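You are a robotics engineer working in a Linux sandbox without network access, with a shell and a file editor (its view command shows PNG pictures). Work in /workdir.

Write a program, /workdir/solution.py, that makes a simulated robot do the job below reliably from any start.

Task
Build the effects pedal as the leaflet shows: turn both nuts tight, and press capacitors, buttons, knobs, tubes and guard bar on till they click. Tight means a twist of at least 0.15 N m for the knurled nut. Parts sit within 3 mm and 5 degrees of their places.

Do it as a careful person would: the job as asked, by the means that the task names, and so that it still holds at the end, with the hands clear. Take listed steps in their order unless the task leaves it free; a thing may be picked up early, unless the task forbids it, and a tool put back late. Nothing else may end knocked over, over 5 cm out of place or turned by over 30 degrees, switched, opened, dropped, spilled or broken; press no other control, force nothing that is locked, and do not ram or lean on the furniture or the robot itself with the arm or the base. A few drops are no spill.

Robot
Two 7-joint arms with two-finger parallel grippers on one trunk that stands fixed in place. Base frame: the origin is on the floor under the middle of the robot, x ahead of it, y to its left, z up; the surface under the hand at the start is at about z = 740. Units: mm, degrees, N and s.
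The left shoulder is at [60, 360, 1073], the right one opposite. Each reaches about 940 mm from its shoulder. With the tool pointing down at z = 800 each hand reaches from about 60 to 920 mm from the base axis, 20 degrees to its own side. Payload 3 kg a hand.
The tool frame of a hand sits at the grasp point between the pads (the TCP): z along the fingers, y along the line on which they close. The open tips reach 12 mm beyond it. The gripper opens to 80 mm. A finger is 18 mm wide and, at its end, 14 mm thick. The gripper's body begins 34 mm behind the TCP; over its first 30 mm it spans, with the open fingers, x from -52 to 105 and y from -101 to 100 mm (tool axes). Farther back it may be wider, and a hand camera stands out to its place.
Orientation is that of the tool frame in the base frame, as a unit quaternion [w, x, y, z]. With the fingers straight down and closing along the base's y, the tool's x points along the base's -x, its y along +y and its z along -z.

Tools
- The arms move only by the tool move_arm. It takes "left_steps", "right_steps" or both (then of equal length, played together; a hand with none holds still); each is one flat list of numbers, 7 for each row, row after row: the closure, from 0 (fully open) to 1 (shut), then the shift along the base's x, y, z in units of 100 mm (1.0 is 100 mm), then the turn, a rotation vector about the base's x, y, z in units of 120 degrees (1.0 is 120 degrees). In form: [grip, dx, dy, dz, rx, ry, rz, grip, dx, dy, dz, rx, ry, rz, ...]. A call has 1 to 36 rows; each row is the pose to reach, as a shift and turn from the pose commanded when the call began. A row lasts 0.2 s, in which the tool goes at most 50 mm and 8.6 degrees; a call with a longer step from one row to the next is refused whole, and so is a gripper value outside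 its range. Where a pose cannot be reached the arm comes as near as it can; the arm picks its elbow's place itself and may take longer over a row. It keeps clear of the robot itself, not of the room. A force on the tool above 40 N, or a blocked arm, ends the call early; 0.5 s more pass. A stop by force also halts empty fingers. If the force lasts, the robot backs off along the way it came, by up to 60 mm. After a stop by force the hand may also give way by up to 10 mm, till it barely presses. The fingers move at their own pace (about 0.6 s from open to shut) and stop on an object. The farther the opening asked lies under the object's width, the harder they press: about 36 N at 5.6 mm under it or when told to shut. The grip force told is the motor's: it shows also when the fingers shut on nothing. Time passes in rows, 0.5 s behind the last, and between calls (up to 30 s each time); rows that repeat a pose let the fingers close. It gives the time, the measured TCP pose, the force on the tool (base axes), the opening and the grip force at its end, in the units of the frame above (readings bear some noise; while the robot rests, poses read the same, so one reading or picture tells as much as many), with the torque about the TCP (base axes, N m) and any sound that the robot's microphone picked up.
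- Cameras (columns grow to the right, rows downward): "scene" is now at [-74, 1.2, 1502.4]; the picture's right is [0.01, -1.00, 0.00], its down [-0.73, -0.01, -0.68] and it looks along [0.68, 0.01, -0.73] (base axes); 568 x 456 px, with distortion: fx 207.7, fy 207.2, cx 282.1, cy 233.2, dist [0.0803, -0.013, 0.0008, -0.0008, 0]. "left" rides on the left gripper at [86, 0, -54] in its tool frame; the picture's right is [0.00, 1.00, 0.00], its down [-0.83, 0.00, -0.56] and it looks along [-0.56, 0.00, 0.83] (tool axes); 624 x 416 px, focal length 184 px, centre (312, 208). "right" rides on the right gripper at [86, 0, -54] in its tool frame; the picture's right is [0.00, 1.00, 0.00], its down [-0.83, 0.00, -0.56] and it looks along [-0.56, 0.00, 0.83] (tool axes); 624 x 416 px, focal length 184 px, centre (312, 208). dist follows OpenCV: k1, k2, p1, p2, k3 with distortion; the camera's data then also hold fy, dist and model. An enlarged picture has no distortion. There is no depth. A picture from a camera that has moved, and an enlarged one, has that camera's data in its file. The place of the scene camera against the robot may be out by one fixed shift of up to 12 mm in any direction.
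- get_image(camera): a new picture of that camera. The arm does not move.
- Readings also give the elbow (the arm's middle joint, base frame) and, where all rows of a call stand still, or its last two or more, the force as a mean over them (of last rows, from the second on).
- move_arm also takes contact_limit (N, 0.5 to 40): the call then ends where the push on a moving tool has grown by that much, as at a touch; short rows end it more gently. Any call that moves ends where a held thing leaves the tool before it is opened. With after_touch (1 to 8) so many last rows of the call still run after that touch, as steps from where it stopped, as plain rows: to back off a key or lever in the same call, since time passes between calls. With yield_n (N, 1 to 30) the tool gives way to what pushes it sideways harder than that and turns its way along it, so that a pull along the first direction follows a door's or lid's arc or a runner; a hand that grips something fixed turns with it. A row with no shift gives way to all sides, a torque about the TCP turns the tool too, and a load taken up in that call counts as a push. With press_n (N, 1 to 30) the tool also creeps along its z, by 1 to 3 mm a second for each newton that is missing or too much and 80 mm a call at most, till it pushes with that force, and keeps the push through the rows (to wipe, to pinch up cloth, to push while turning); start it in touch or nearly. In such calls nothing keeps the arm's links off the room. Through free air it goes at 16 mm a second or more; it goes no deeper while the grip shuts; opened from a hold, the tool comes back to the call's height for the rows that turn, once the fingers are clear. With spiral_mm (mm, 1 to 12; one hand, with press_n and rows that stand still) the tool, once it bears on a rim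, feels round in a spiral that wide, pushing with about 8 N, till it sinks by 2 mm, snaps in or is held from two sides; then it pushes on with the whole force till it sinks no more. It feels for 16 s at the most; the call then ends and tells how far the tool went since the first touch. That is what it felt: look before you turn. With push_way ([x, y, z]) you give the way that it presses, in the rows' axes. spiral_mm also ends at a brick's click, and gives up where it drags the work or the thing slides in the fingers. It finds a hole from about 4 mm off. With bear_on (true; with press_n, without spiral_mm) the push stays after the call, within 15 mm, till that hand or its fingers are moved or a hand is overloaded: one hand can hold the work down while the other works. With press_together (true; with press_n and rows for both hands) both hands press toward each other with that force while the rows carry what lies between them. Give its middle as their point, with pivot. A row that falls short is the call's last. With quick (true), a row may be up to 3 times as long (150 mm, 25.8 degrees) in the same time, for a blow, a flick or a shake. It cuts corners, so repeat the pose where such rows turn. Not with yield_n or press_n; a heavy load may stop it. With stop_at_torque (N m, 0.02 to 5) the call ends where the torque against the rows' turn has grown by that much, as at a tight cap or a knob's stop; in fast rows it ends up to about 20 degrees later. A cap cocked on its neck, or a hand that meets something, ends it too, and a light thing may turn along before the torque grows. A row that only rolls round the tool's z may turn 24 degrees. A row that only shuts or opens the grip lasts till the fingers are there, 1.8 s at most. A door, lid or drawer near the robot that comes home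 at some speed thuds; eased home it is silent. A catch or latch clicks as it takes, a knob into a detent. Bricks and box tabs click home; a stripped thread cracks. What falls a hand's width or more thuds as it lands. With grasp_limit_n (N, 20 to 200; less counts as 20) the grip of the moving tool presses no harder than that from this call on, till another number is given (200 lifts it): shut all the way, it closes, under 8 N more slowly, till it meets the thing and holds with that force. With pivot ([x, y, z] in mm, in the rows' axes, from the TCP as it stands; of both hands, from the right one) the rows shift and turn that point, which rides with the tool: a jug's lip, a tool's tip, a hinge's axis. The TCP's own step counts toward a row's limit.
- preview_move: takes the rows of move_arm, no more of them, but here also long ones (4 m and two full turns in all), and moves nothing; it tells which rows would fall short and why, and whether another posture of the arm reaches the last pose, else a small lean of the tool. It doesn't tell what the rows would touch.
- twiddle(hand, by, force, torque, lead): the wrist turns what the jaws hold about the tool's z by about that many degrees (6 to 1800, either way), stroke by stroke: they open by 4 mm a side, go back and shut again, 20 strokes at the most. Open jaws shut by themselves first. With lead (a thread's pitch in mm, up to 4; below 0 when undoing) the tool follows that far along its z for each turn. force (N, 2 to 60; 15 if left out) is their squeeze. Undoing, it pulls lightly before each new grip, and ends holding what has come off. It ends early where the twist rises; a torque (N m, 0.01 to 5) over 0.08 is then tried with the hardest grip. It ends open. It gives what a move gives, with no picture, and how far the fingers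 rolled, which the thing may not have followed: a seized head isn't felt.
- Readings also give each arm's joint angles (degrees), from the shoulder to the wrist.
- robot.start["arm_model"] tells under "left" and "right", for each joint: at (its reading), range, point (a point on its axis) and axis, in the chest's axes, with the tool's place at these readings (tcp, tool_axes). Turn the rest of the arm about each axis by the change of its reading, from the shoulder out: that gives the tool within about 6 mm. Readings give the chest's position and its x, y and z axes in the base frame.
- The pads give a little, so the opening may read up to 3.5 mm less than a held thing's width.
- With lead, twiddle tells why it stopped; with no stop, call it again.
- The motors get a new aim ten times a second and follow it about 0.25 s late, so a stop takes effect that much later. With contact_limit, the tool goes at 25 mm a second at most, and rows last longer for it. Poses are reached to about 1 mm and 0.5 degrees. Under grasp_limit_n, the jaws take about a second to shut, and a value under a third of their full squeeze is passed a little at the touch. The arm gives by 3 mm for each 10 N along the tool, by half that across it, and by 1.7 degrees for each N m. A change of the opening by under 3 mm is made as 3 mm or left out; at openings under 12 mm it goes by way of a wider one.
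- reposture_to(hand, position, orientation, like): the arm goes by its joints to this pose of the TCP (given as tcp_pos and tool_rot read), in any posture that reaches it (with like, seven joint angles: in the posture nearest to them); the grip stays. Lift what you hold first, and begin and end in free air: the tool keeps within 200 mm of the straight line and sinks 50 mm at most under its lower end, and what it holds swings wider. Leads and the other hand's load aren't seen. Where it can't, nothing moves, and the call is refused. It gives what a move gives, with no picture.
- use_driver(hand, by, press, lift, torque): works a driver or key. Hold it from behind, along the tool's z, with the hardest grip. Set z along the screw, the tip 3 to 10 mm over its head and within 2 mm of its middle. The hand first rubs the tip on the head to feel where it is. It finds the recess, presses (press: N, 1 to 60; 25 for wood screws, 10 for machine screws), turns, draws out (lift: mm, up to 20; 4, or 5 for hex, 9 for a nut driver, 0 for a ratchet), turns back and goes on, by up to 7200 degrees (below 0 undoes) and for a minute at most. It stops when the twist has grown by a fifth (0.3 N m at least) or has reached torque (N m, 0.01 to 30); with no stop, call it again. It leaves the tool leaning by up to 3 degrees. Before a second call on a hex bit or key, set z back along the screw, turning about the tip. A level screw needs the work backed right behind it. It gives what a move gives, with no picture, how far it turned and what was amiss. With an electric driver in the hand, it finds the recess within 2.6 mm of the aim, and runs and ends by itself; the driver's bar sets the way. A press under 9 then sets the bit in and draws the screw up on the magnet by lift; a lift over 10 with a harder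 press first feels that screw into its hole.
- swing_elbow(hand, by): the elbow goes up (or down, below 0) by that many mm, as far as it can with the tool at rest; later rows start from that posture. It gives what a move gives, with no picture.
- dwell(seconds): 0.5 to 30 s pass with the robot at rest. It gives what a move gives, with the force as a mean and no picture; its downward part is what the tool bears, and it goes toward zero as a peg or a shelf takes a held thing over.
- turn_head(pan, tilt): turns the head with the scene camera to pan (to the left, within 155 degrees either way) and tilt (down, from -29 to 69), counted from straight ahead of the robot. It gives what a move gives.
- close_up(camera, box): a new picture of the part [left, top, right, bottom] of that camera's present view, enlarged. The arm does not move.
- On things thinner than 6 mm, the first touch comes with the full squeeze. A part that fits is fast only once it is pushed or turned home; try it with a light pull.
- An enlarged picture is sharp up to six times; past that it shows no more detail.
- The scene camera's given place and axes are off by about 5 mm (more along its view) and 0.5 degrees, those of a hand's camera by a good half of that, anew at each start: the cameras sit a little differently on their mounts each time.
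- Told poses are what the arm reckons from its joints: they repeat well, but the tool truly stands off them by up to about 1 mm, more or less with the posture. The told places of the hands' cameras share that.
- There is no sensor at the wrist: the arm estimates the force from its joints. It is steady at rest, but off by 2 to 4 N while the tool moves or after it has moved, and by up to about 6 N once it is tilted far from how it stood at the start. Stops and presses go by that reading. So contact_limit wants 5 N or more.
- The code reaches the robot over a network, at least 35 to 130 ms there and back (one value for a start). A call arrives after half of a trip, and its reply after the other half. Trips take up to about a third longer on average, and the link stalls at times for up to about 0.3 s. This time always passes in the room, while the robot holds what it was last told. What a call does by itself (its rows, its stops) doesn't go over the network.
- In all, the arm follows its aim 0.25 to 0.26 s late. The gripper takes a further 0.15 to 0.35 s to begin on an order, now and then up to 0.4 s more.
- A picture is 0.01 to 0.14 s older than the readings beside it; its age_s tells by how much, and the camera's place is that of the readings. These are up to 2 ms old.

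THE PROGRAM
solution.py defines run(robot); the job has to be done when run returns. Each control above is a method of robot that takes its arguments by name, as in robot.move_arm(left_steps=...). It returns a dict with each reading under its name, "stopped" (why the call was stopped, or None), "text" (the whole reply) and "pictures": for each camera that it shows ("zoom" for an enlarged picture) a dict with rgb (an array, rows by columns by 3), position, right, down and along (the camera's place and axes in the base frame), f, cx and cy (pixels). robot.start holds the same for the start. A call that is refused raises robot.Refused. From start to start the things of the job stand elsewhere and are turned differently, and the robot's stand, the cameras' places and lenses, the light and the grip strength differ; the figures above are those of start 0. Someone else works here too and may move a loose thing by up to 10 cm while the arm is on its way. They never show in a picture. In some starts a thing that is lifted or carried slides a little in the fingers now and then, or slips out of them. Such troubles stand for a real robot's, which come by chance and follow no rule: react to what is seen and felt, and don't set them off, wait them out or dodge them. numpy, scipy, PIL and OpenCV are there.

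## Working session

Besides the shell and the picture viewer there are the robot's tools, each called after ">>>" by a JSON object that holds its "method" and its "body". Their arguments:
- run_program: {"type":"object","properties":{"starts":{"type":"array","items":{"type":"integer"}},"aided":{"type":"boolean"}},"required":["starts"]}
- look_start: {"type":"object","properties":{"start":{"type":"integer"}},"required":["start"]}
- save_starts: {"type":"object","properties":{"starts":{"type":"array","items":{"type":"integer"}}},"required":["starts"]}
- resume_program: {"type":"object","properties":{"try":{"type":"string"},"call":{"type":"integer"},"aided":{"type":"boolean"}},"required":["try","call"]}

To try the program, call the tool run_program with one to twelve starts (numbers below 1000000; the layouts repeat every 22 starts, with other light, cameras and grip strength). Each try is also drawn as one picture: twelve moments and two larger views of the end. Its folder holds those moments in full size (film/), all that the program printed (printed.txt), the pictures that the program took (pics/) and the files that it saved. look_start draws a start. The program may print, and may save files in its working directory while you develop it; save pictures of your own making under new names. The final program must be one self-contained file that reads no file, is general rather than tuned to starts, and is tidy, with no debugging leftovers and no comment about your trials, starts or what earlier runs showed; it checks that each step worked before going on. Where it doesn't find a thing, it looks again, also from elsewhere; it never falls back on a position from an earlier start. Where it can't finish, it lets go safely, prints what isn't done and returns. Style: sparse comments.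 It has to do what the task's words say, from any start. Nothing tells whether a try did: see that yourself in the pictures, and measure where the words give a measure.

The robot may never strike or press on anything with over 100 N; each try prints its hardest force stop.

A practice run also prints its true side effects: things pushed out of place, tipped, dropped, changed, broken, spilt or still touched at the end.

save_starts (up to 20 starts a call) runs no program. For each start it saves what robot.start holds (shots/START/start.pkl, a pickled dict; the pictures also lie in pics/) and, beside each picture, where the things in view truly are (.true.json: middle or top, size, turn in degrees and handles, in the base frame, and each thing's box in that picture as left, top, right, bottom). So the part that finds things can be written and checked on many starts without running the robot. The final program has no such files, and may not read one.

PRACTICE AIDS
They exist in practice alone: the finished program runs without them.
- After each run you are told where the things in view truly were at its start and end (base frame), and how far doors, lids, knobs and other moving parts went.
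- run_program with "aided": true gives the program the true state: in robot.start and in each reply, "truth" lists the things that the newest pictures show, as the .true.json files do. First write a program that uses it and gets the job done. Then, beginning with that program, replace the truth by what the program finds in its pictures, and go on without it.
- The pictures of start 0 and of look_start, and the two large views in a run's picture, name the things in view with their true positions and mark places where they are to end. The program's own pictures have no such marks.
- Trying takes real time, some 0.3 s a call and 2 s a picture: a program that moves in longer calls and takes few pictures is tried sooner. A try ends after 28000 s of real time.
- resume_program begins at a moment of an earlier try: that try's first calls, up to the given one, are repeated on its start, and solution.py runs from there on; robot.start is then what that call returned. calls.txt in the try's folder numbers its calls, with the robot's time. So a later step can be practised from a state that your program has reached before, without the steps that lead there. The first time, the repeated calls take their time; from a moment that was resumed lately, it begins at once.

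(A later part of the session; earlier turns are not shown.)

```bash
cd /workdir; cat src/70_job.py
```

```text
# ---------------------------------------------------------------- handling parts


class Handler(Watcher):
    """Picks parts up, passes them from hand to hand and puts them down."""

    def lower(self, arm, goal, way):
        """Goes gently along a way to the goal; gives how far short of it a touch stopped the hand."""
        arm.move(goal, step=3, contact_limit=7)
        return float((goal.p - arm.pose.p) @ way)

    def take(self, arm, thing, grasp):
        opening = arm.opening
        width = arm.grip(0)
        if not grasp.least < width < grasp.width + 3:
            if width < 3:
                self.bench.mistakes.append((thing.kind, thing.pose.p))
            arm.grip(opening)
            raise Lost(f"the fingers shut at {width:.0f} mm on the {thing.kind.name}")
        arm.load, arm.grasp, arm.balks = thing, grasp, 0
        arm.in_hand = aligned(thing.kind, arm.pose.inv @ thing.pose, grasp.hold.inv)
        arm.in_hand.p[1] -= (arm.in_hand @ grasp.hold.p)[1]

    def let_go(self, arm, gap):
        thing, arm.load = arm.load, None
        thing.pose = arm.pose @ arm.in_hand
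        self.bench.things.append(thing)
        arm.grip(arm.grasp.width + (4 if arm.grasp.in_holes else gap))

    def pick(self, thing, reach):
        arm, up = reach.arm, reach.grasp.way_out(reach.tool)
        arm.opening = reach.opening
        self.go(arm, reach.tool.shifted(HOVER * up))
        before, shown = thing.pose, self.landmark(thing)
        hidden_share = self.bench.screened(shown.points, arm.pose @ EYE, [thing, shown])
        there = hidden_share > 0.3 or self.update(thing, [arm.look(shown.points, 10)], 6)
        if not there or norm(before.gap(thing.pose)[:3]) > 7 or norm(before.gap(thing.pose)[3:]) > 12:
            if thing.setbacks < 2:
                raise Trouble(f"the {thing.kind.name} seems to have moved")
            thing.pose = before
        tool = thing.pose @ before.inv @ reach.tool
        clear = min(HOVER - 5, thing.bounds[1][2] - (tool @ finger_points(0))[:, 2].min() + 4)
        arm.move(tool.shifted(HOVER * up), step=10)
        arm.approach(tool.shifted((10 if reach.grasp.in_holes else clear) * up), -up)
        short = self.lower(arm, tool, -up)
        log('pick', thing.kind.name, arm.name, 'short', short, arm.pose.gap(tool))  #DEV
        if short > 3:
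            arm.failures.append(reach.tool)
            raise Lost(f"the fingers met something beside the {thing.kind.name}")
        self.take(arm, thing, reach.grasp)
        self.bench.things.remove(thing)
        arm.origin, up = arm.pose @ arm.in_hand, up if shown is thing else Z
        arm.move(arm.pose.shifted(10 * up), step=5)
        arm.move(tool.shifted(HOVER * up), step=12)

    def put_down(self, arm, pose):
        thing = arm.load
        self.go(arm, pose.shifted(HOVER * Z) @ arm.in_hand.inv)
        self.sight_load(arm)
        tool = pose @ arm.in_hand.inv
        arm.approach(tool.shifted(12 * Z))
        self.lower(arm, tool.shifted(-0.8 * Z), -Z)
        self.let_go(arm, 8)
        if arm.grasp.tipped is not None and self.landmark(thing) is thing:
            thing.pose = at_rest(thing.kind, thing.pose, self.bench)
        thing.inspected = False
        arm.move(arm.pose.shifted(HOVER * arm.grasp.way_out(arm.pose)), step=12)

    def set_aside(self, arm, onward=None):
        """Puts the load down on a free spot, or else back where it came from. The bar rather goes into its stand."""
        bench, thing, grasp = self.bench, arm.load, arm.grasp
        back = arm.origin and best_reach(bench, [(arm, grasp, 0)], alike(thing.kind, arm.origin), [4], [thing])
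        spot = back if back and thing.kind is BAR and back.pose.axis[2] > 0.9 else None
        spot = spot or onward and putting(bench, arm, grasp, thing, onward) or putting(bench, arm, grasp, thing) or back
        if not spot:
            raise Trouble(f"there is no place for the {thing.kind.name}")
        self.put_down(arm, spot.pose)

    def put_straight_down(self, arm):
        """The last resort for a load that can't be taken anywhere."""
        name = arm.load.kind.name
        self.lower(arm, Pose((*arm.pose.p[:2], self.bench.level), arm.pose.R), -Z)
        self.let_go(arm, 8)
        arm.move(arm.pose.shifted(HOVER * arm.grasp.way_out(arm.pose)), step=12)
        raise Lost(f"the {name} had to be put down where it was")

    def carry(self, thing, onward=None, bench=None):
        """Moves a part to a better place, if there is a way to; tells whether there was."""
        reach = fetching(self.bench, self.arms, thing)
        spot = reach and putting(bench or self.bench, reach.arm, reach.grasp, thing, None if upset(thing) else onward)
        log('CARRY', thing.kind.name, reach and (reach.arm.name, round(float(reach.cost), 1), reach.opening, round(angle(reach.tool.axis, -Z))), 'to', spot and spot.pose.p)  #DEV
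        if spot:
            self.pick(thing, reach)
            self.put_down(reach.arm, spot.pose)
            thing.carried = True
        return bool(spot)

    def hand_over(self, giver, grasp):
        """The giver holds the part out aslant, beside the pedal, and the other hand takes it by its top."""
        taker, thing = self.rig.other(giver), giver.load
        y = self.base.pose.p[1]
        centre = vec(590, y - 150 * np.sign(y), self.bench.level + 140)
        yaw = 0 if thing.kind is BAR else 90 * giver.side
        wanted = Pose(centre, turn(X, 45 * giver.side) @ downward(yaw)) @ grasp.hold.inv
        self.go(giver, min((wanted @ Pose(R=turn(Z, a)) @ giver.grasp.hold for a in (0, 180)), key=lambda t: t.axis[2]))
        self.sight_load(giver)
        thing.pose = aligned(thing.kind, giver.pose @ giver.in_hand, wanted)
        out, depth = thing.pose.axis, 18 if thing.kind is BAR else thing.kind.half
        taker.opening = grasp.width + 14
        self.travel(taker, (thing.pose @ grasp.hold).shifted((depth + 72) * out))
        try:
            taker.move((thing.pose @ grasp.hold).shifted((depth + 22) * out), step=15)
            picture = taker.look(thing.points, 8)
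            model = BAR if thing.kind is BAR else thing.kind.untoned
            fit = Fit(model, thing.pose, [picture], (1.5, 1.5, 1.5, 1, 1, 1), (3, 2, 1.2, 0.8, 0.5))
            log('handover', picture.id, fit.quality, fit.seen, thing.pose.gap(fit.pose), true_of(thing.kind.name, fit.pose.p))  #DEV
            if fit.quality > 0.35:
                thing.pose = aligned(thing.kind, fit.pose, thing.pose)
            tool = thing.pose @ grasp.hold
            taker.approach(tool.shifted((depth + 3) * out), -out)
            self.lower(taker, tool, -out)
            taker.move(tool)
            self.take(taker, thing, grasp)
        except Trouble:
            taker.move(taker.pose.shifted(70 * out), step=15)
            raise
        giver.load = None
        taker.origin = next((stood(stand) for stand in self.bench.of(STAND) if thing.kind is BAR), None)
        giver.grip(giver.grasp.width + 36)
        giver.move(giver.pose.shifted(-70 * giver.pose.axis - 15 * out), step=20)
        self.park(giver)
        return taker

    def free_hands(self):
        """Lifts the hands clear, and puts down what they hold."""
        for arm in self.arms:
            if room(self.bench, arm.pose, arm.width) < 10:
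                way = arm.grasp.way_out(arm.pose) if arm.grasp else rise(arm.pose)
                arm.move(arm.pose.shifted(HOVER * way), step=10)
        for arm in self.arms:
            if arm.load:
                arm.balks += 1
                if arm.balks > 2:
                    self.put_straight_down(arm)
                self.set_aside(arm)


# ---------------------------------------------------------------- fitting parts

PRESS = 35
ON_FLATS = 21.9  # the opening under which the pads lie on a nut's flats


class Fitter(Handler):
    """Takes a held part into its seat and makes it fast."""

    def planner(self, thing):
        seats = [self.place(seat) for seat in self.seats if seat.kind is thing.kind and not seat.thing]
        return Planner(self.bench, self.arms, thing, seats)

    @property
    def clicked(self):
        return "snap" in self.rig.heard or "click" in self.rig.heard

    def peek(self, arm, tool, target):
        """A pose near the tool's from which the camera looks down past the load onto the target."""
        back = -unit(tool.R[:, 0] * vec(1, 1, 0))
        P, options = target + grid((-30, 0, 30), (-30, 0, 30), [0]), []
        for shift, height in grid((0, 30, 60, 90, 120, 150), (30, 60, 90, 130)):
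            pose = tool.shifted(shift * back + height * Z)
            eye = pose @ EYE
            load = pose @ arm.in_hand
            cost = (arm.strain(pose) + angle(eye - target, Z) / 10 + norm(pose.p - tool.p) / 50
                    + 10 * hidden(load.inv @ P, load.inv @ eye, arm.load.kind.solids, -3).mean()
                    + 10 * np.mean((P - eye) @ back < -0.15 * (eye[2] - target[2])))
            options.append((cost + 20 * ramp(self.leeway(arm, pose), 12, 4), pose))
        return min(options, key=lambda option: option[0])[1]

    def line_up(self, arm):
        """Brings the load just over a seat; gives that seat and how the part is turned in it."""
        kind = arm.load.kind
        reach = self.planner(arm.load).seating(arm, arm.grasp)
        if not reach:
            raise Trouble(f"the {arm.name} hand can't bring the {kind.name} to its place")
        seat = min((s for s in self.seats if s.kind is kind and not s.thing), key=lambda s: norm(self.place(s).p - reach.pose.p))
        attitude = self.place(seat).inv @ reach.pose

        def over():
            return (self.place(seat) @ attitude).shifted((seat.entry + 12) * Z) @ arm.in_hand.inv

        self.go(arm, self.peek(arm, over(), self.place(seat).p))
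        pictures = [self.look_at_pedal(arm)]
        if not self.sight_pedal(pictures):
            raise Lost("the pedal is not where it was")
        self.sight_load(arm)
        self.travel(arm, over())
        self.sight_load(arm)
        if kind is not COVER:
            pictures.append(self.look_at_pedal(arm))
            if not self.sight_pedal(pictures, 0):
                raise Lost("the pedal is not where it was")
        host = self.member(seat.host)
        fit = self.sight_member(host, pictures, (0.5, 0.5, 0.05, 0.02, 0.02, 0.3))
        if fit.quality > 0.5:
            host.pose = fit.pose
        return seat, attitude

    def enter(self, arm, seat, place):
        """Lowers the load into its seat. Where it lands on a rim, lifts it and tries the likeliest place that is left."""
        places, height, play, landings = level_shifts(4, 0.2), seat.entry + 1.5, seat.play, []
        off = ((places + seat.bias * unit(arm.pose.R[:, 0] * vec(1, 1, 0))) ** 2).sum(1)
        prior = np.exp(-off / (2 * 0.75 ** 2)) + 0.04 * np.exp(-off / (2 * 1.8 ** 2))
        catch = ramp(np.linalg.norm(places[:, None] - places, axis=2), seat.catch, 0.45 * seat.catch)
        for _ in range(round(16 / seat.catch)):
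            odds = prior * np.prod([1 - 0.9 * catch[k] for k, level in landings if level >= play], 0)
            tool = place @ arm.in_hand.inv
            aim = tool.shifted(places[(catch @ odds).argmax()])
            arm.approach(aim.shifted(height * Z))
            self.rig.heard = ""
            self.lower(arm, aim.shifted(-3 * Z), -Z)
            miss = arm.pose.p - tool.p
            log('lower', seat.kind.name, miss, self.clicked, 'aim', (aim.p - tool.p)[:2])  #DEV
            if self.clicked or miss[2] < play:
                return miss[2] > -2.7 or self.clicked
            landings.append((np.linalg.norm((places - miss)[:, :2], axis=1).argmin(), miss[2]))
            height = min(miss[2], seat.entry) + 1.5
            arm.move(arm.pose.shifted(4 * Z), step=4)
            if seat.kind is BAR:  # it rolls at each touch, and only the rim tells how low it hangs
                play = max(play, min(miss[2] - 3, 11))
                arm.move(tool.shifted((seat.entry + 12) * Z), step=8)
                self.sight_load(arm)
        return False

    def press(self, arm, bottom):
        """Pushes straight down in steps, then rocks a little, till it clicks or the hand is down at the bottom."""
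        start = aim = arm.pose.p
        sways = [0 * X] * 3 + [2 * way for way in (X, -X, Y, -Y)]
        for _ in range(24):
            if self.clicked or not sways or arm.pose.p[2] < bottom:
                break
            lacking = PRESS - arm.force[2]
            step = 0.8 * (start + sways[0] - arm.pose.p)
            step[2] = -np.clip(0.7 * lacking, -3, 3)
            if lacking < 3:
                sways.pop(0)
            reply = arm.play([arm.pose.shifted(step)] * 2)
            aim = arm.pose.p if reply["stopped"] else aim + step
            log('pressed', arm.force, arm.pose.p - start, 'aim', aim - start, self.clicked)  #DEV
        if aim is not start:
            arm.move(arm.pose.shifted(arm.pose.p - aim), step=6)

    def insert(self, arm, seat, place):
        """Takes the load into its seat, and presses on it if it is to click; tells whether it went in."""
        entered = self.enter(arm, seat, place)
        if entered and seat.snaps:
            self.press(arm, (place @ arm.in_hand.inv).p[2] - 3)
        return entered

    def seat_load(self, arm):
        """Brings the load into a seat and lets go of it; gives that seat."""
        thing = arm.load
        for _ in range(2):
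            seat, attitude = self.line_up(arm)
            try:
                inserted = self.insert(arm, seat, self.place(seat) @ attitude)
            except Lost as slip:
                thing.pose = (self.place(seat) @ attitude).shifted(0.6 * seat.entry * Z)
                self.bench.things.append(thing)
                raise Trouble(str(slip)) from slip
            if inserted:
                self.let_go(arm, 10 if thing.kind is NUT else 4.4)
                thing.pose, thing.fixed, seat.thing = self.place(seat) @ attitude, True, thing
                return seat
            log('RETRY')  #DEV
            arm.move(arm.pose.shifted((seat.entry + 10) * Z), step=6)
        raise Trouble(f"the {thing.kind.name} does not go into its place")

    def run_down(self, arm, p, step):
        """One stroke on the nut under the hand, with a light grip; tells whether the nut stopped and the pads rode up on it."""
        opening, stopped = arm.opening, False
        arm.roll(p + 1.8 * Z, 130)
        widths = [arm.grip(0, squeeze=20)]
        for off in range(130 - step, -131, -step):
            arm.roll(p + (1.8 - (130 - off) / 360) * Z, off)
            widths.append(arm.width)
            if stopped := widths[-1] > min(widths) + 0.7:
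                break
        arm.grip(opening)
        log('nut stroke', widths, arm.pose.p - p, DEV['nut'](self, arm, p, step))  #DEV
        return stopped

    def wring(self, arm, p):
        """Turns the stopped nut with the full grip, bearing down a little, till its flats force the pads apart.
        That takes about twice the twist asked for, and is felt more surely than the torque. Tells whether it came to that."""
        opening, on_flats, tight = arm.opening, 0, False
        arm.roll(p + 2 * Z, 50)
        arm.grip(0)
        widths = [arm.width]  #DEV
        for _ in range(18):
            on_flats += arm.width < ON_FLATS
            if tight := on_flats > 6 or on_flats > 1 and arm.width > ON_FLATS:
                break
            arm.play([(arm.pose @ Pose(R=turn(Z, 5))).shifted(-0.25 * Z)] * 2)
            widths.append(arm.width)  #DEV
        log('F', arm.force)  #DEV
        arm.grip(opening)
        log('nut stroke HARD', widths, arm.pose.p - p, DEV['nut'](self, arm, p, 5))  #DEV
        return tight

    def tighten(self, arm, p):
        return any(self.run_down(arm, p, step) for step in [260] * 8 + [26] * 4) and self.wring(arm, p)

    def press_home(self, arm, tool):
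        """Presses a part that stands in its seat with the shut fingertips; tells whether it clicked."""
        self.rig.heard = ""
        self.lower(arm, tool.shifted(-5 * Z), -Z)
        self.press(arm, tool.p[2] - 5)
        log('PRESS HOME', arm.pose.p - tool.p, self.clicked)  #DEV
        return self.clicked

    def shown_at(self, thing, arm, sides):
        """The pose in which pictures show a part that has just been let go, or None if it is not about its seat."""
        pictures = [self.look_at_pedal(arm)]
        if not self.sight_pedal(pictures):
            self.relocate_pedal()
        for aside in (0, *sides):
            if aside:
                side = bearing(pictures[0].camera.p - thing.pose.p) + aside
                pictures.append(self.view(self.outline, 190, 4, [side], self.pedal))
                self.sight_pedal(pictures)
            fit = self.sight_member(thing, pictures, (0.7, 0.7, 4, 2, 2, 2))
            if fit.quality > 0.45:
                return fit.pose
        return None

    def check(self, arm, seat, fast):
        """Lifts the hand off a part, and judges it by its looks and by whether it felt fast."""
        thing, seat.done = seat.thing, seat.snaps and fast
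        arm.move(arm.pose.shifted((HOVER + 20) * arm.grasp.way_out(arm.pose)), step=12)
        DEV['tag'] = 'done'  #DEV
        shown = self.shown_at(thing, arm, () if seat.done else (70, -70))
        off = shown and thing.pose.gap(shown)
        there = norm(off[:3]) < 2.5 and norm(off[3:]) < 3 if shown else thing.kind is NUT
        seat.done = seat.done or there and (fast or seat.snaps and seat.tries > 0 and off[2] < 1)
        seat.tries += 1
        log('DONE' if seat.done else 'NOT DONE', thing.kind.name, true_of(thing.kind.name, thing.pose.p), 't', DEV['t'])  #DEV
        if seat.done and not seat.snaps and thing.kind is not NUT:
            thing.pose = shown
        upright = shown and norm(off[:2]) < 2.5 and norm(off[3:]) < 6
        started = seat.snaps and seat.tries < 2 and (upright or not shown) or thing.kind is NUT and (upright or fast)
        if not seat.done and not started:
            thing.pose, thing.fixed, seat.thing, seat.tries = shown or thing.pose, False, None, 0
            raise Trouble(f"the {thing.kind.name} does not sit in its place")

    def mount(self, arm):
        seat = self.seat_load(arm)
        fast = self.clicked or not seat.snaps
        if seat.kind is NUT:
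            fast = self.tighten(arm, vec(*arm.pose.p[:2], (seat.thing.pose @ arm.grasp.hold).p[2]))
        self.check(arm, seat, fast)

    def finish(self, seat):
        """Goes back to a part that is in its seat but not yet fast."""
        thing = seat.thing
        grasps = seating_grasps(NUT)[:1] if seat.kind is NUT else pressing_grasps(seat.kind)
        reach = best_reach(self.bench, [(arm, grasp, grasp.cost) for arm in self.arms for grasp in grasps],
                           alike(seat.kind, thing.pose), own=thing)
        if not reach:
            raise Trouble(f"no hand gets at the {seat.kind.name}")
        arm, hold = reach.arm, thing.pose.inv @ reach.tool
        arm.grasp, arm.opening = reach.grasp, reach.opening
        self.go(arm, reach.tool.shifted(HOVER * Z))
        if not self.sight_pedal([self.look_at_pedal(arm)]):
            raise Lost("the pedal is not where it was")
        tool = thing.pose @ hold
        arm.approach(tool.shifted((seat.entry + 3) * Z))
        if seat.kind is NUT:
            fast = self.lower(arm, tool.shifted(1.5 * Z), -Z) < 3 and self.tighten(arm, tool.p)
        else:
            fast = self.press_home(arm, tool)
        self.check(arm, seat, fast)


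# ---------------------------------------------------------------- the job


class Job(Fitter):
    """Works through the leaflet, and gets over what comes between."""

    def __init__(self, robot):
        super().__init__(robot)
        self.current, self.misses = None, Counter()

    def loose(self, kind):
        return [thing for thing in self.bench.of(kind) if not thing.fixed]

    def on_pedal(self, thing):
        return bool((abs(self.base.pose.inv @ thing.pose.p)[:2] < BASE.deck.hi[:2]).all())

    def advance(self, kind):
        """Takes one part of a kind a stage further, if one is left: to its seat, or to where it can be taken for it."""
        seats = [seat for seat in self.seats if seat.kind is kind and not seat.done]
        started = next((seat for seat in seats if seat.thing), None)
        if started:
            self.finish(started)
        elif seats:
            self.bring(kind)
        return bool(seats)

    def bring(self, kind):
        if not self.loose(kind):
            self.misses[kind] += 1
            raise (Lost if self.misses[kind] < 3 else Stuck)(f"no {kind.name} is to be found")
        thing = self.current = min(self.loose(kind), key=lambda t: t.setbacks - t.score - t.inspected / 2 - 3 * self.on_pedal(t))
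        planner = self.planner(thing)
        if not thing.inspected:
            self.inspect(thing)
        reach = planner.pick(thing.pose)
        log('PLAN', kind.name, thing.pose.p, reach and (reach.arm.name, round(float(reach.cost), 1), reach.opening), 't', DEV['t'])  #DEV
        awkward = not reach or reach.cost > AWKWARD and not thing.carried and kind is not BAR
        if awkward and self.carry(thing, planner.pick):
            return
        if not reach:
            return self.make_room(thing)
        arm, lying = reach.arm, planner.lying(thing.pose)
        self.pick(thing, reach)
        if lying:
            arm = self.hand_over(arm, planner.taking(self.rig.other(arm))[0])
        if planner.seating(arm, arm.grasp):
            self.mount(arm)
        else:
            self.set_aside(arm, planner.pick)

    def make_room(self, thing):
        """Moves away a neighbour that keeps the hands from a part."""
        def gap(other):
            return other.distance(thing.points).min()

        def in_the_way(others):
            return fetching(self.bench.with_things(t for t in self.bench.things if t not in others), self.arms, thing)

        near = sorted((t for t in self.bench.things if t is not thing and not t.fixed and gap(t) < 100), key=gap)
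        if near and in_the_way(near):
            other = self.current = next((t for t in near if in_the_way([t])), near[0])
            self.inspect(other)
            if self.carry(other):
                return
        raise Trouble(f"there is no way to take the {thing.kind.name}")

    def grown(self, thing):
        """The bench with the pedal as it will be when it is the part's turn, and a little nearer to the part."""
        things = [t for t in self.bench.things if t not in self.pedal and (t.fixed or t.kind.round or t.kind is BAR)]
        hosts = {BASE: self.base.pose.shifted(4 * unit((thing.pose.p - self.base.pose.p) * vec(1, 1, 0)))}
        things.append(Thing(BASE, hosts[BASE]))
        for seat in self.seats[:max(k for k, s in enumerate(self.seats) if s.kind is thing.kind)]:
            hosts[seat.kind] = hosts[seat.host] @ seat.place
            things.append(Thing(seat.kind, hosts[seat.kind]))
        return self.bench.with_things(things)

    def endangered(self, thing):
        """Whether a small part lies so close to the pedal that the hands couldn't get at it later."""
        if not thing.kind.round or thing.fixed or self.base.distance(thing.points).min() > 100:
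            return False
        reach = fetching(self.grown(thing), self.arms, thing)
        return not reach or reach.cost > 12

    def clear_around(self):
        """Moves away one endangered part; tells whether there was one."""
        for thing in [t for t in self.bench.things if not t.cleared and t.setbacks < 2]:
            thing.cleared = not self.endangered(thing)
            if not thing.cleared:
                log('CLEAR', thing.kind.name, thing.pose.p)  #DEV
                self.current = thing
                self.inspect(thing)
                grown = self.grown(thing)
                self.carry(thing, bench=grown.with_things({*grown.things, *self.bench.things}))
                thing.cleared = True
                return True
        return False

    def persist(self, step, kind, tries):
        """Repeats a step while it finds work. After a trouble frees the hands, and looks round if things have moved."""
        stale = None
        for _ in range(tries):
            self.current = None
            try:
                self.free_hands()
                if stale:
                    self.survey(stale)
                    stale = None
                if not step():
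                    return True
            except Trouble as trouble:
                log('TROUBLE', trouble)  #DEV
                DEV['troubles'] = DEV.get('troubles', 0) + 1  #DEV
                if DEV['troubles'] > 9 and step != self.withdraw: raise Stuck('too many troubles')  #DEV
                if isinstance(trouble, Lost):
                    stale = self.current.kind if self.current else stale or kind
                if self.current:
                    self.current.setbacks, self.current.inspected = self.current.setbacks + 1, False
            except (AttributeError, TypeError, ValueError, IndexError, KeyError, NameError, StopIteration, cv2.error):  #DEV
                log('BUG', __import__('traceback').format_exc())  #DEV
        return False

    def work(self):
        if not self.persist(self.set_up, None, 3):
            raise Stuck("the pedal's base is not to be found")
        dump_bench(self)  #DEV
        for kind, count in Counter(seat.kind for seat in self.seats).items():
            if kind in (BOARD, COVER):
                self.persist(self.clear_around, kind, 10)
            if not self.persist(lambda: self.advance(kind), kind, 6 + 7 * count):
                raise Stuck(f"the {kind.name} could not be fitted")

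    def withdraw(self):
        for arm in self.arms:
            self.park(arm)


def run(robot):
    job = Job(robot)
    DEV['job'] = job  #DEV
    try:
        job.work()
    except Stuck as reason:
        print("Stopped:", reason)
    job.persist(job.withdraw, None, 6)
    missing = [seat.kind.name for seat in job.seats if not seat.done]
    print("Not done: " + ", ".join(missing) if missing else "The pedal is built.")
```

```bash
cd /workdir; cat sl.sh; for s in 44 47 48 51; do echo == $s; grep -an "INJECT\|PRESS HOME\|DONE" runs/029_start$s/log.txt | cut -c1-150 | grep -a "button\|knob\|PRESS\|INJ"; done; cat dev/x_weak.py
```

```text
#!/bin/bash
# run start from to
sed -n "$3,$4p" /workdir/runs/$1_start$2/log.txt | grep -av "^stock" | sed -E 's/stopped in row ([0-9]+) \(\w+ hand\): the force on the tool changed.*/STOP/; s/; the commanded pose.*//; s/ \(the readings.*//; s/ +/ /g; s/, /,/g; s/.contact_limit.: 7/cl/' | cut -c1-${5:-170}
== 44
525:INJECT no press button
535:NOT DONE button TRUE d [0.8 1.  0.7] tilt 0 yaw 127.0 t 880.2
543:PRESS HOME [-0.2 -0.3 -1.4] True
547:DONE button TRUE d [0.9 1.5 0.9] tilt 0 yaw 127.0 t 895.1
571:INJECT no press button
581:NOT DONE button TRUE d [-0.3  0.9  0.6] tilt 0 yaw 33.0 t 930.0
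593:PRESS HOME [ 0.8 -0.3 -2.6] True
597:DONE button TRUE d [-0.1  0.9 -1.1] tilt 0 yaw 33.0 t 941.9
634:DONE cream knob TRUE d [ 0.2  0.7 -0.2] tilt 0 yaw -108.0 t 976.7
671:DONE yellow knob TRUE d [ 0.4  0.9 -0.4] tilt 0 yaw -5.0 t 1010.8
748:DONE teal knob TRUE d [1.6 1.2 0.1] tilt 0 yaw -8.0 t 1115.7
905:INJECT no press guard bar
939:PRESS HOME [ 0.9 -0.1  0.2] True
== 47
544:INJECT no press button
554:NOT DONE button TRUE d [ 0.3 -1.1  0.3] tilt 0 yaw 1.0 t 960.4
564:PRESS HOME [ 0.3 -0.3 -2.7] True
568:DONE button TRUE d [ 0.3 -0.7 -1.3] tilt 0 yaw 1.0 t 971.9
591:INJECT no press button
601:NOT DONE button TRUE d [ 0.4 -0.2  0.6] tilt 0 yaw -68.0 t 1001.6
609:PRESS HOME [ 0.6 -0.  -1.5] True
613:DONE button TRUE d [-0.   0.6 -0.2] tilt 0 yaw -68.0 t 1017.0
655:INJECT no press cream knob
665:DONE cream knob TRUE d [-0.5  0.3 -1.1] tilt 0 yaw -90.0 t 1086.8
715:DONE yellow knob TRUE d [-0.4 -1.  -0.7] tilt 0 yaw -169.0 t 1139.2
738:INJECT no press teal knob
754:NOT DONE teal knob TRUE d [-0.5 -0.1 -0.1] tilt 0 yaw -6.0 t 1181.8
762:PRESS HOME [ 0.5  0.4 -1. ] True
766:DONE teal knob TRUE d [-0.6  0.5 -0.4] tilt 0 yaw -6.0 t 1198.2
928:INJECT no press guard bar
956:PRESS HOME [ 0.4 -0.2 -0.2] True
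== 48
466:INJECT no press button
476:NOT DONE button TRUE d [0.1 0.7 0.3] tilt 0 yaw -142.0 t 800.2
483:PRESS HOME [ 0.3 -0.6 -1.4] True
487:DONE button TRUE d [0.1 0.6 0.3] tilt 0 yaw -142.0 t 809.3
538:DONE button TRUE d [ 0.5  0.8 -1.8] tilt 0 yaw -60.0 t 882.7
575:DONE cream knob TRUE d [-0.7  0.2 -0.9] tilt 0 yaw -49.0 t 917.5
612:DONE yellow knob TRUE d [ 0.3 -0.1 -0.8] tilt 0 yaw 156.0 t 952.9
649:DONE teal knob TRUE d [-0.3  0.7 -1.3] tilt 0 yaw 82.0 t 985.9
806:INJECT no press guard bar
841:PRESS HOME [ 0.6  0.  -0. ] True
== 51
119:INJECT no press capacitor
156:PRESS HOME [ 1.  -0.2 -1.8] True
517:INJECT no press button
527:DONE button TRUE d [ 0.4 -0.3  0. ] tilt 0 yaw 54.0 t 871.5
565:DONE button TRUE d [-0.2 -0.5 -2.1] tilt 0 yaw -65.0 t 909.2
643:DONE cream knob TRUE d [ 0.1  0.4 -0.9] tilt 0 yaw -174.0 t 1015.5
711:INJECT no press yellow knob
721:NOT DONE yellow knob TRUE d [ 0.4 -0.1 -0. ] tilt 0 yaw 40.0 t 1118.2
731:PRESS HOME [ 0.1  0.2 -2.5] True
735:DONE yellow knob TRUE d [-0.2  0.3 -1. ] tilt 0 yaw 40.0 t 1129.3
775:DONE teal knob TRUE d [-1.  -0.7 -1.2] tilt 0 yaw 0.0 t 1171.4
893:INJECT no press tube
_insert = Fitter.insert
def insert(self, arm, seat, place):
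    rng = np.random.default_rng(int(abs(place.p[0]) * 1000))
    if seat.snaps and rng.random() < (0.5 if seat.kind is BAR else 0.2):
        log('INJECT no press', seat.kind.name)
        return self.enter(arm, seat, place)
    return _insert(self, arm, seat, place)
Fitter.insert = insert
```

```bash
cd /workdir; ./sl.sh 029 52 395 780 200 | grep -av "^ \." | head -120
```

```text
lower nut [ 0.1 -1.1 -0.4] False aim [ 0.2 -0.6]
nut stroke [22.4,21.6] [0.1 0.2 0.7] 
nut stroke [22.4,21.6] [ 0.5 -0.1 0.8] 
nut stroke [22.4,21.6] [ 0.2 -0.4 1.1] 
nut stroke [22.7,21.6] [ 0.2 -0.6 0.9] 
nut stroke [22.7,21.6] [0.5 1. 0.3] 
nut stroke [22.7,21.6] [ 0.5 -0.3 1.4] 
nut stroke [22.4,21.6] [ 0. -0.1 0.5] 
nut stroke [22.4,21.6] [ 0.1 -0.3 0.5] 
nut stroke [22.4,22.4,22.4,21.6,21.6,21.6,21.6,21.6,21.6,21.6,21.6] [0.3 0. 0.1] ('YAW',[90.0,-90.0])
nut stroke [22.7,22.7,22.7,22.4,21.6,21.6,21.6,21.6,21.6,21.6,21.6] [-0.2 -0.1 0.4] ('YAW',[179.0,-90.0])
nut stroke [22.4,21.6,21.6,21.6,21.6,21.6,21.6,21.6,21.6,21.6,21.6] [-0.3 -0.3 1.3] ('YAW',[-90.0,-90.0])
nut stroke [22.7,22.4,21.6,21.6,21.6,21.6,21.6,21.6,21.6,21.6,21.6] [-0.1 0.3 1.6] ('YAW',[0.0,-90.0])
pedal [99] 0.74 0.96 [-0.4 -0.3 0.2 -0.1 -0. 0. ] z 0.44
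member nut 0.87 1.0 [ 0.2 0.4 0.7 0.1 0.3 -0. ]
NOT DONE nut TRUE d [-0.1 1.5 -0.6] tilt 180 yaw 0.0 t 967.3
pedal [100] 0.75 0.76 [ 0.5 0.2 -0.4 0.1 -0. 0.3] z 0.0
nut stroke [21.9,21.9] [-0.1 0.6 0.6] 
nut stroke [22.7,21.9] [-0.6 -0.8 0.4] 
nut stroke [22.7,21.6] [-0.9 -0. 2.4] 
nut stroke [22.7,21.9] [-0. -0. 1.4] 
nut stroke [22.7,21.9] [-0. -0. 0.8] 
nut stroke [22.7,21.9] [-0.2 -0.3 0.5] 
nut stroke [22.7,21.9] [-0.2 -0.2 1.3] 
nut stroke [22.7,21.9] [-0.1 -0.3 1.6] 
nut stroke [22.7,21.9,21.9,21.9,21.9,21.9,21.9,21.9,21.9,21.9,21.9] [0.6 0.6 1.2] ('YAW',[91.0,-90.0])
nut stroke [23.2,23.2,21.9,21.9,21.9,21.9,21.9,21.9,21.9,21.9,21.9] [-0. -1. 1.1] ('YAW',[-46.0,-90.0])
nut stroke [22.4,21.6,21.6,21.6,21.6,21.6,21.6,21.6,21.6,21.6,21.6] [1.1 0.3 2.3] ('YAW',[46.0,-90.0])
nut stroke [21.9,21.9,21.9,21.9,21.9,21.9,21.9,21.9,21.9,21.9,21.9] [ 0.2 -0.2 0.7] ('YAW',[46.0,-90.0])
pedal [105] 0.74 0.97 [-0.7 -0.5 0.5 -0.1 0. -0.2] z 0.52
member nut 0.88 1.0 [ 0. -0.2 0.5 0.1 0.2 -0. ]
NOT DONE nut TRUE d [ 0.2 0.8 -0.7] tilt 180 yaw 46.0 t 1273.6
pedal [106] 0.67 0.77 [ 0.7 0.2 -0.3 0.1 -0. 0.2] z 0.21
nut stroke [22.7,22.7] [ 0.2 -0.3 2.3] 
nut stroke [23.2,23.5] [-0. -0.2 0.3] 
nut stroke [22.7,21.6] [-0.4 0.5 2.3] 
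nut stroke [22.7,21.9] [0.2 0.2 1.3] 
nut stroke [22.7,21.6] [-0. 0.4 2.3] 
nut stroke [22.4,21.6] [0.6 0.1 2.6] 
nut stroke [22.7,22.4] [-0.7 0.2 2.4] 
nut stroke [23.2,23.2] [ 0.3 -0.4 1.1] 
nut stroke [23.2,23.2,23.2,23.2,23.2,23.2,23.2,23.2,23.0,23.0,23.0] [ 0.1 -0.2 1.3] ('YAW',[-146.0,-90.0])
nut stroke [21.6,21.6,21.6,21.6,21.6,21.6,21.6,21.6,21.6,21.6,21.6] [ 1.4 -0.5 2.2] ('YAW',[-45.0,-90.0])
nut stroke [28.6,23.5,23.5,23.5,23.5,23.5,23.5,23.5,23.5,23.5,23.5] [-0.2 -1.1 0.8] ('YAW',[153.0,-90.0])
nut stroke [23.0,23.0,23.0,22.7,21.6,21.6,21.6,21.6,21.6,21.6,21.6] [0.8 0.2 2.4] ('YAW',[-89.0,-90.0])
pedal [111] 0.74 0.96 [-0.4 -0.6 0.3 -0.1 0. 0.1] z 0.46
member nut 0.9 1.0 [ 0.2 0.4 0.1 0. 0.5 -0. ]
NOT DONE nut TRUE d [ 0.2 1.4 -0.7] tilt 180 yaw -89.0 t 1580.8
pedal [112] 0.71 0.74 [ 0.2 -0. -0.3 0.1 -0. 0.2] z 0.16
nut stroke [22.7,21.6] [-0. -0.3 2.3] 
```

```bash
cd /workdir; grep -a "DONE nut TRUE" runs/*/log.txt | grep -av "tilt [0-9] " | cut -c1-140 | head -30; cat src/35_parts.py
```

```text
runs/029_start52/log.txt:NOT DONE nut TRUE d [-0.1  1.5 -0.6] tilt 180 yaw 0.0 t 967.3
runs/029_start52/log.txt:NOT DONE nut TRUE d [ 0.2  0.8 -0.7] tilt 180 yaw 46.0 t 1273.6
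runs/029_start52/log.txt:NOT DONE nut TRUE d [ 0.2  1.4 -0.7] tilt 180 yaw -89.0 t 1580.8
runs/029_start52/log.txt:NOT DONE nut TRUE d [-0.7  0.5 -0.7] tilt 180 yaw -89.0 t 1892.4
runs/029_start52/log.txt:NOT DONE nut TRUE d [ 0.3  0.8 -0.7] tilt 180 yaw 89.0 t 2200.5
runs/029_start52/log.txt:NOT DONE nut TRUE d [ 0.2  0.  -0.4] tilt 180 yaw 180.0 t 2507.9
runs/029_start52/log.txt:NOT DONE nut TRUE d [ 0.4  1.  -0.7] tilt 180 yaw 89.0 t 2818.4
runs/029_start52/log.txt:NOT DONE nut TRUE d [ 0.5  1.1 -0.7] tilt 180 yaw 46.0 t 3125.7
runs/029_start52/log.txt:NOT DONE nut TRUE d [ 0.1  0.5 -0.7] tilt 180 yaw 45.0 t 3438.5
runs/029_start52/log.txt:NOT DONE nut TRUE d [-0.1  1.  -0.5] tilt 180 yaw 65.0 t 3745.9
runs/029_start52/log.txt:NOT DONE nut TRUE d [ 0.3  0.3 -0.5] tilt 180 yaw -136.0 t 4053.8
runs/029_start52/log.txt:NOT DONE nut TRUE d [-0.1  0.8 -0.7] tilt 180 yaw -92.0 t 4366.1
runs/029_start52/log.txt:NOT DONE nut TRUE d [-0.3  0.5 -0.7] tilt 180 yaw -48.0 t 4680.8
runs/029_start52/log.txt:NOT DONE nut TRUE d [ 0.   0.6 -0.6] tilt 180 yaw 0.0 t 4993.1
runs/029_start52/log.txt:NOT DONE nut TRUE d [ 0.2  1.  -0.5] tilt 180 yaw -90.0 t 5303.6
runs/029_start52/log.txt:NOT DONE nut TRUE d [-0.3  0.5 -0.6] tilt 180 yaw -64.0 t 5612.1
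runs/029_start52/log.txt:NOT DONE nut TRUE d [-0.5  0.5 -0.6] tilt 180 yaw 109.0 t 5921.2
runs/029_start52/log.txt:NOT DONE nut TRUE d [-0.6  1.1 -0.6] tilt 180 yaw -66.0 t 6230.2


# ---------------------------------------------------------------- the parts
# Pedal frame: x from the switches toward the tubes, z up from the underside of the base.

SIDES = (-1, 1)
SWITCHES = [(-36, 52 * s) for s in SIDES]


def wooden(tint):
    return like(tint, 0.32, -0.45, 0.2)


def metallic(tint):
    return np.maximum(like(tint, 0.12, -0.09, 0.1), ramp(abs(tint[..., 2]), 0.2, 0.4) * like(tint, 0.1, -0.08, 0.22))


class Kind(Model):
    """A sort of part. The cue rates tints for it and is high at its spots, over a patch of the given radius.
    Rests are the attitudes in which it can lie, each with the height of its origin. Other things can lie on its deck."""

    def __init__(self, name, solids, edges, cue, spots, patch, size, rests, glass=False, deck=None):
        super().__init__(solids, edges, glass)
        self.name, self.cue, self.spots, self.patch = name, cue, vec(*spots), patch
        self.size, self.rests, self.big, self.deck = size, rests, size > 50, deck
        self.points, self.round = np.concatenate([solid.points for solid in solids]), False

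    def distance(self, P):
        return np.min([solid.distance(P) for solid in self.solids], 0)


def yawed(height, step, span=360, R=np.eye(3)):
    return [(turn(Z, yaw) @ R, height) for yaw in np.arange(0, span, step)]


def round_kind(name, r, half, edges, cue, spots, patch, solids=None):
    rests = [(np.eye(3), half)] + yawed(r, 12, 360 if solids else 180, turn(Y, 90))
    kind = Kind(name, solids or [Post(r, (-half, half))], edges, cue, spots, patch, np.hypot(r, half), rests, bool(solids))
    kind.round, kind.radius, kind.half = True, r, half
    return kind


def plain_kind(name, r, half, bevel, tone, cue):
    post = Post(r - 0.1, (bevel - half, half - bevel))
    spots = [0.8 * r * heading(a) + s * half * Z for a in range(0, 360, 60) for s in (-0.7, 0, 0.5)]
    kind = round_kind(name, r, half, lambda eye: [post_outline(post, eye, tone)], cue, spots, r - 1.5)
    kind.opaque = []
    return kind


def base_kind():
    slabs = [Box((-62, 62), (-80, 80), (0, 5)), Box((-59, 59), (-77, 77), (0, 12))]
    bodies = [Box((x - 9.8, x + 9.8), (y - 9.7, y + 9.7), (12, 45)) for x, y in SWITCHES]
    stems = [Post(r, z, at) for at in SWITCHES for r, z in ((6, (45, 59)), (4, (59, 68)))]
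    bracket = [Box((-52.5, -15.5), (20.7 * s, 23.5 * s), (12, 18.5)) for s in SIDES]
    bracket += [Box((-34 + 15.7 * t, -34 + 18.5 * t), (10.1 * s, 23.5 * s), (12, 18.5)) for s in SIDES for t in SIDES]
    standoffs = [Post(4, (12, 17), (x, 62.5 * s)) for x in (4, 48) for s in SIDES]
    pins = [Post(2, (17, 26), (4, 62.5 * s)) for s in SIDES]

    def edges(eye):
        return ([frame((-62, 62), (-80, 80), 4.8, LIGHT, 4)] + [box_outline(b, eye, BLUE) for b in bodies]
                + [box_outline(b, eye, DARK) for b in bracket] + [limbs(p, eye, ANY) for p in stems]
                + [post_outline(p, eye, YELLOW, 12) for p in standoffs])

    return Kind("base", slabs + bodies + stems + bracket + standoffs + pins, edges,
                lambda t: np.maximum(like(t, 0.12, -0.09, 0.12), ramp(t[..., 2], 0.2, 0.4)),
                grid((-8, 8), (-30, 0, 30), [12]), 65, 120, yawed(0, 5), deck=slabs[1])


def board_kind():
    plate = Box((-28, 28), (-68, 68), (0, 2))
    sockets = [Post(11, (2, 22), (14, 24 * s)) for s in SIDES]
    pots, bushes, shafts = ([Post(r, z, (-19, y)) for y in (-44, 0, 44)]
                            for r, z in ((8, (2, 14)), (4.4, (14, 31)), (3, (31, 42.5))))
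    rings = [Post(9.6, (2, 7), (14, 53 * s)) for s in SIDES]

    def edges(eye):
        return ([box_outline(plate, eye, GREEN)] + [post_outline(p, eye, ANY) for p in sockets + pots]
                + [post_outline(p, eye, ANY, 12) for p in shafts] + [limbs(p, eye, YELLOW) for p in bushes]
                + [rim(7.1, 22, DARK, p.at) for p in sockets] + [post_outline(p, eye, -GREEN) for p in rings]
                + [rim(2.7, 2, -GREEN, (-22, 62.5 * s), 12) for s in SIDES])

    return Kind("circuit board", [plate] + sockets + pots + bushes + shafts + rings, edges,
                lambda t: ramp(-t[..., 1], 0.1, 0.22) * ramp(-t[..., 0], -0.08, 0.04),
                grid([-3], (-60, -22, 0, 22, 60), [2]), 55, 80, yawed(4, 6), deck=plate)


def cover_kind():
    shell = Box((-62, 62), (-80, 80), (0, 41.5))
    bushes = [Post(7, (41.5, 46.5), (40, 58 * s)) for s in SIDES]
    holes = [rim(6.8, 41.5, -RED, at) for at in SWITCHES] + [rim(5.4, 41.5, -RED, (7, y), 16) for y in (-44, 0, 44)]
    holes += [rim(12.4, 41.5, -RED, (40, 24 * s), 36) for s in SIDES]
    holes += [rim(r, 46.5, tone, p.at, n) for p in bushes for r, tone, n in ((7, -RED, 20), (3.5, DARK, 12))]
    return Kind("cover", [shell] + bushes, lambda eye: [box_outline(shell, eye, RED, 4)] + holes,
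                lambda t: ramp(t[..., 0], 0.55, 0.8), grid((-20, 20), (-70, -20, 20, 70), [41.5]), 70, 110, yawed(0, 5),
                deck=shell)


def stand_kind():
    posts = [Post(10.75, (0, 10.5), (0, 58 * s)) for s in SIDES]
    spots = [vec(*p.at, 10.5) + 8 * heading(a) for p in posts for a in range(0, 360, 60)]
    return Kind("stand", posts, lambda eye: [post_outline(p, eye, YELLOW) for p in posts], wooden, spots, 9, 70,
                yawed(0, 4, 180))


def bar_kind():
    half = vec((0, 46, 19), (0, 54.5, 15.5), (0, 58, 7), (0, 58, -29))
    corners = np.vstack([half[::-1] * vec(1, -1, 1), half])
    rods = [Placed(Post(2.8, (0, norm(b - a))), Pose(a, swing(Z, b - a))) for a, b in zip(corners, corners[1:])]
    collars, tips = ([Post(r, z, (0, 58 * s)) for s in SIDES] for r, z in ((5, (-32, -29)), (2.5, (-39, -32))))
    solids = [Placed(Post(4, (-52, 52)), Pose(19 * Z, turn(X, 90)))] + [Post(4, (-40, 19), post.at) for post in collars]

    def edges(eye):
        return ([moved(limbs(rod.solid, rod.pose.inv @ eye, LIGHT), rod.pose) for rod in rods]
                + [post_outline(post, eye, LIGHT, 16) for post in collars + tips])

    spots = np.vstack([grid([0], range(-40, 41, 10), [19]), grid([0], (-58, 58), range(-30, 11, 10))])
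    kind = Kind("guard bar", solids, edges, metallic, spots, 22, 74, yawed(4.5, 6, 360, turn(Y, 90)))
    kind.opaque, kind.chrome = rods + collars + tips, True
    return kind


def leaflet_kind():
    up = turn(Y, 28) @ Z
    edges = [line(-211 * Y, 211 * Y, -up, -YELLOW, 8)]
    edges += [line(211 * s * Y, 211 * s * Y + 250 * up, s * Y, LIGHT, 8) for s in SIDES]
    board = Placed(Box((-2, 60), (-213, 213), (-3, 320)), Pose(R=turn(Y, 28)))
    return Kind("leaflet", [board], lambda eye: edges, None, [], 0, 400, yawed(0, 4, 49, turn(Z, -24)), True)


def transformer_kind():
    core, tape = Box((-14.75, 14.75), (-19.8, 19.8), (-11.7, 11.6)), Box((-15.1, 15.1), (-20, 20), (-12.1, 12.1))
    corners = vec((-15.1, -12.1), (15.1, -12.1), (15.1, 12.1), (-15.1, 12.1))
    band = [line((a[0], 8.76 * s, a[1]), (b[0], 8.76 * s, b[1]), s * Y, YELLOW, 2)
            for a, b in zip(corners, np.roll(corners, 1, 0)) for s in SIDES]

    def edges(eye):
        dark, yellow = box_outline(core, eye, DARK, 2), box_outline(tape, eye, YELLOW, 2)
        return [dark[abs(dark[:, 0, 1]) > 9.5], yellow[abs(yellow[:, 0, 1]) < 8]] + band

    kind = Kind("transformer", [Box((-15, 15), (-20, 20), (-12, 12))], edges, lambda t: ramp(-t[..., 1], 0.6, 0.9),
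                grid((-8, 0, 8), (-4, 4), (-6, 6)), 9, 28,
                yawed(12, 9, 180) + yawed(15, 9, 180, turn(Y, 90)) + yawed(20, 9, 180, turn(X, 90)))
    kind.opaque = [core]
    return kind


def nut_kind():
    def edges(eye):
        face = 5 if eye[2] > 0 else -5
        side = post_outline(Post(11.6, (-5, 5)), eye, ANY, 16)
        return [rim(11.6, face, ANY, n=32), rim(6.86, face, ANY), side[side[:, 0, 2] != face]]

    def cue(t):
        return np.maximum(like(t, 0.12, -0.09, 0.1), ramp(t[..., 2], 0.2, 0.4) * like(t, 0.12, -0.09, 0.2))

    kind = round_kind("nut", 12, 5, edges, cue, [9.3 * heading(a) + 5 * Z for a in range(0, 360, 45)], 11)
    kind.opaque = []
    return kind


def tube_kind():
    def edges(eye):
        discs = [arc(8.85, 12.8 * end + 0.6 * s, eye, s * Z, LIGHT) for end in SIDES for s in SIDES]
        return discs + [limbs(Post(10.6, (-15, 17)), eye, ANY, 2.5), limbs(Post(6.9, (-9, 10)), eye, DARK, 2.5),
                        limbs(Post(6.4, (-23, -19.6)), eye, DARK, 1), arc(6.4, -22.4, eye, -Z, DARK),
                        arc(10.3, 17.8, eye, -Z, ANY), arc(8, 25.4, eye, Z, ANY)]

    solids = [Post(6.5, (-27, -17)), Post(10.3, (-17, 19)), Post(7, (19, 31))]
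    return round_kind("tube", 10.3, 27, edges, lambda t: ramp(-t[..., 2], 0, 0.25) * like(t, 0.12, -0.1, 0.25),
                      grid([0], [0], (-7, -2, 3, 8)), 9, solids)


def pad_model(width):
    edges = []
    for s in SIDES:
        def y(v):
            return s * (width / 2 + v)

        edges += [line((PAD, y(9.32), -5), (PAD, y(9.32), 6), s * Y, DARK, 0.7),
                  line((-7, y(8.55), -6.4), (6, y(8.55), -6.4), s * Y, DARK, 0.8),
                  line((7.1, y(1), 9.85), (7.1, y(8), 9.85), Z, DARK, 0.7),
                  line((-PAD, y(1), -6.45), (-PAD, y(7), -6.45), -X, DARK, 0.7)]
    return Model([], lambda eye: edges)


BASE, BOARD, COVER, STAND, BAR = base_kind(), board_kind(), cover_kind(), stand_kind(), bar_kind()
LEAFLET, TRANSFORMER, NUT, TUBE = leaflet_kind(), transformer_kind(), nut_kind(), tube_kind()
CAPACITOR = plain_kind("capacitor", 7, 10, 0.1, BLUE, lambda t: ramp(t[..., 1] - t[..., 0], 0.2, 0.45))
BUTTON = plain_kind("button", 11.5, 7.5, 0.25, DARK, lambda t: ramp(-t[..., 2], 0.2, 0.45) * like(t, 0.12, -0.1, 0.3))
CREAM_KNOB = plain_kind("cream knob", 9.5, 8.5, 0.5, ANY, lambda t: like(t, 0.17, -0.26, 0.13) * ramp(t[..., 2], -0.4, 0))
YELLOW_KNOB = plain_kind("yellow knob", 9.5, 8.5, 0.5, YELLOW, lambda t: ramp(-t[..., 1], 0.6, 0.9))
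TEAL_KNOB = plain_kind("teal knob", 9.5, 8.5, 0.5, TEAL, lambda t: ramp(-t[..., 0], 0.1, 0.3) * like(t, t[..., 0], -0.1, 0.3))
```

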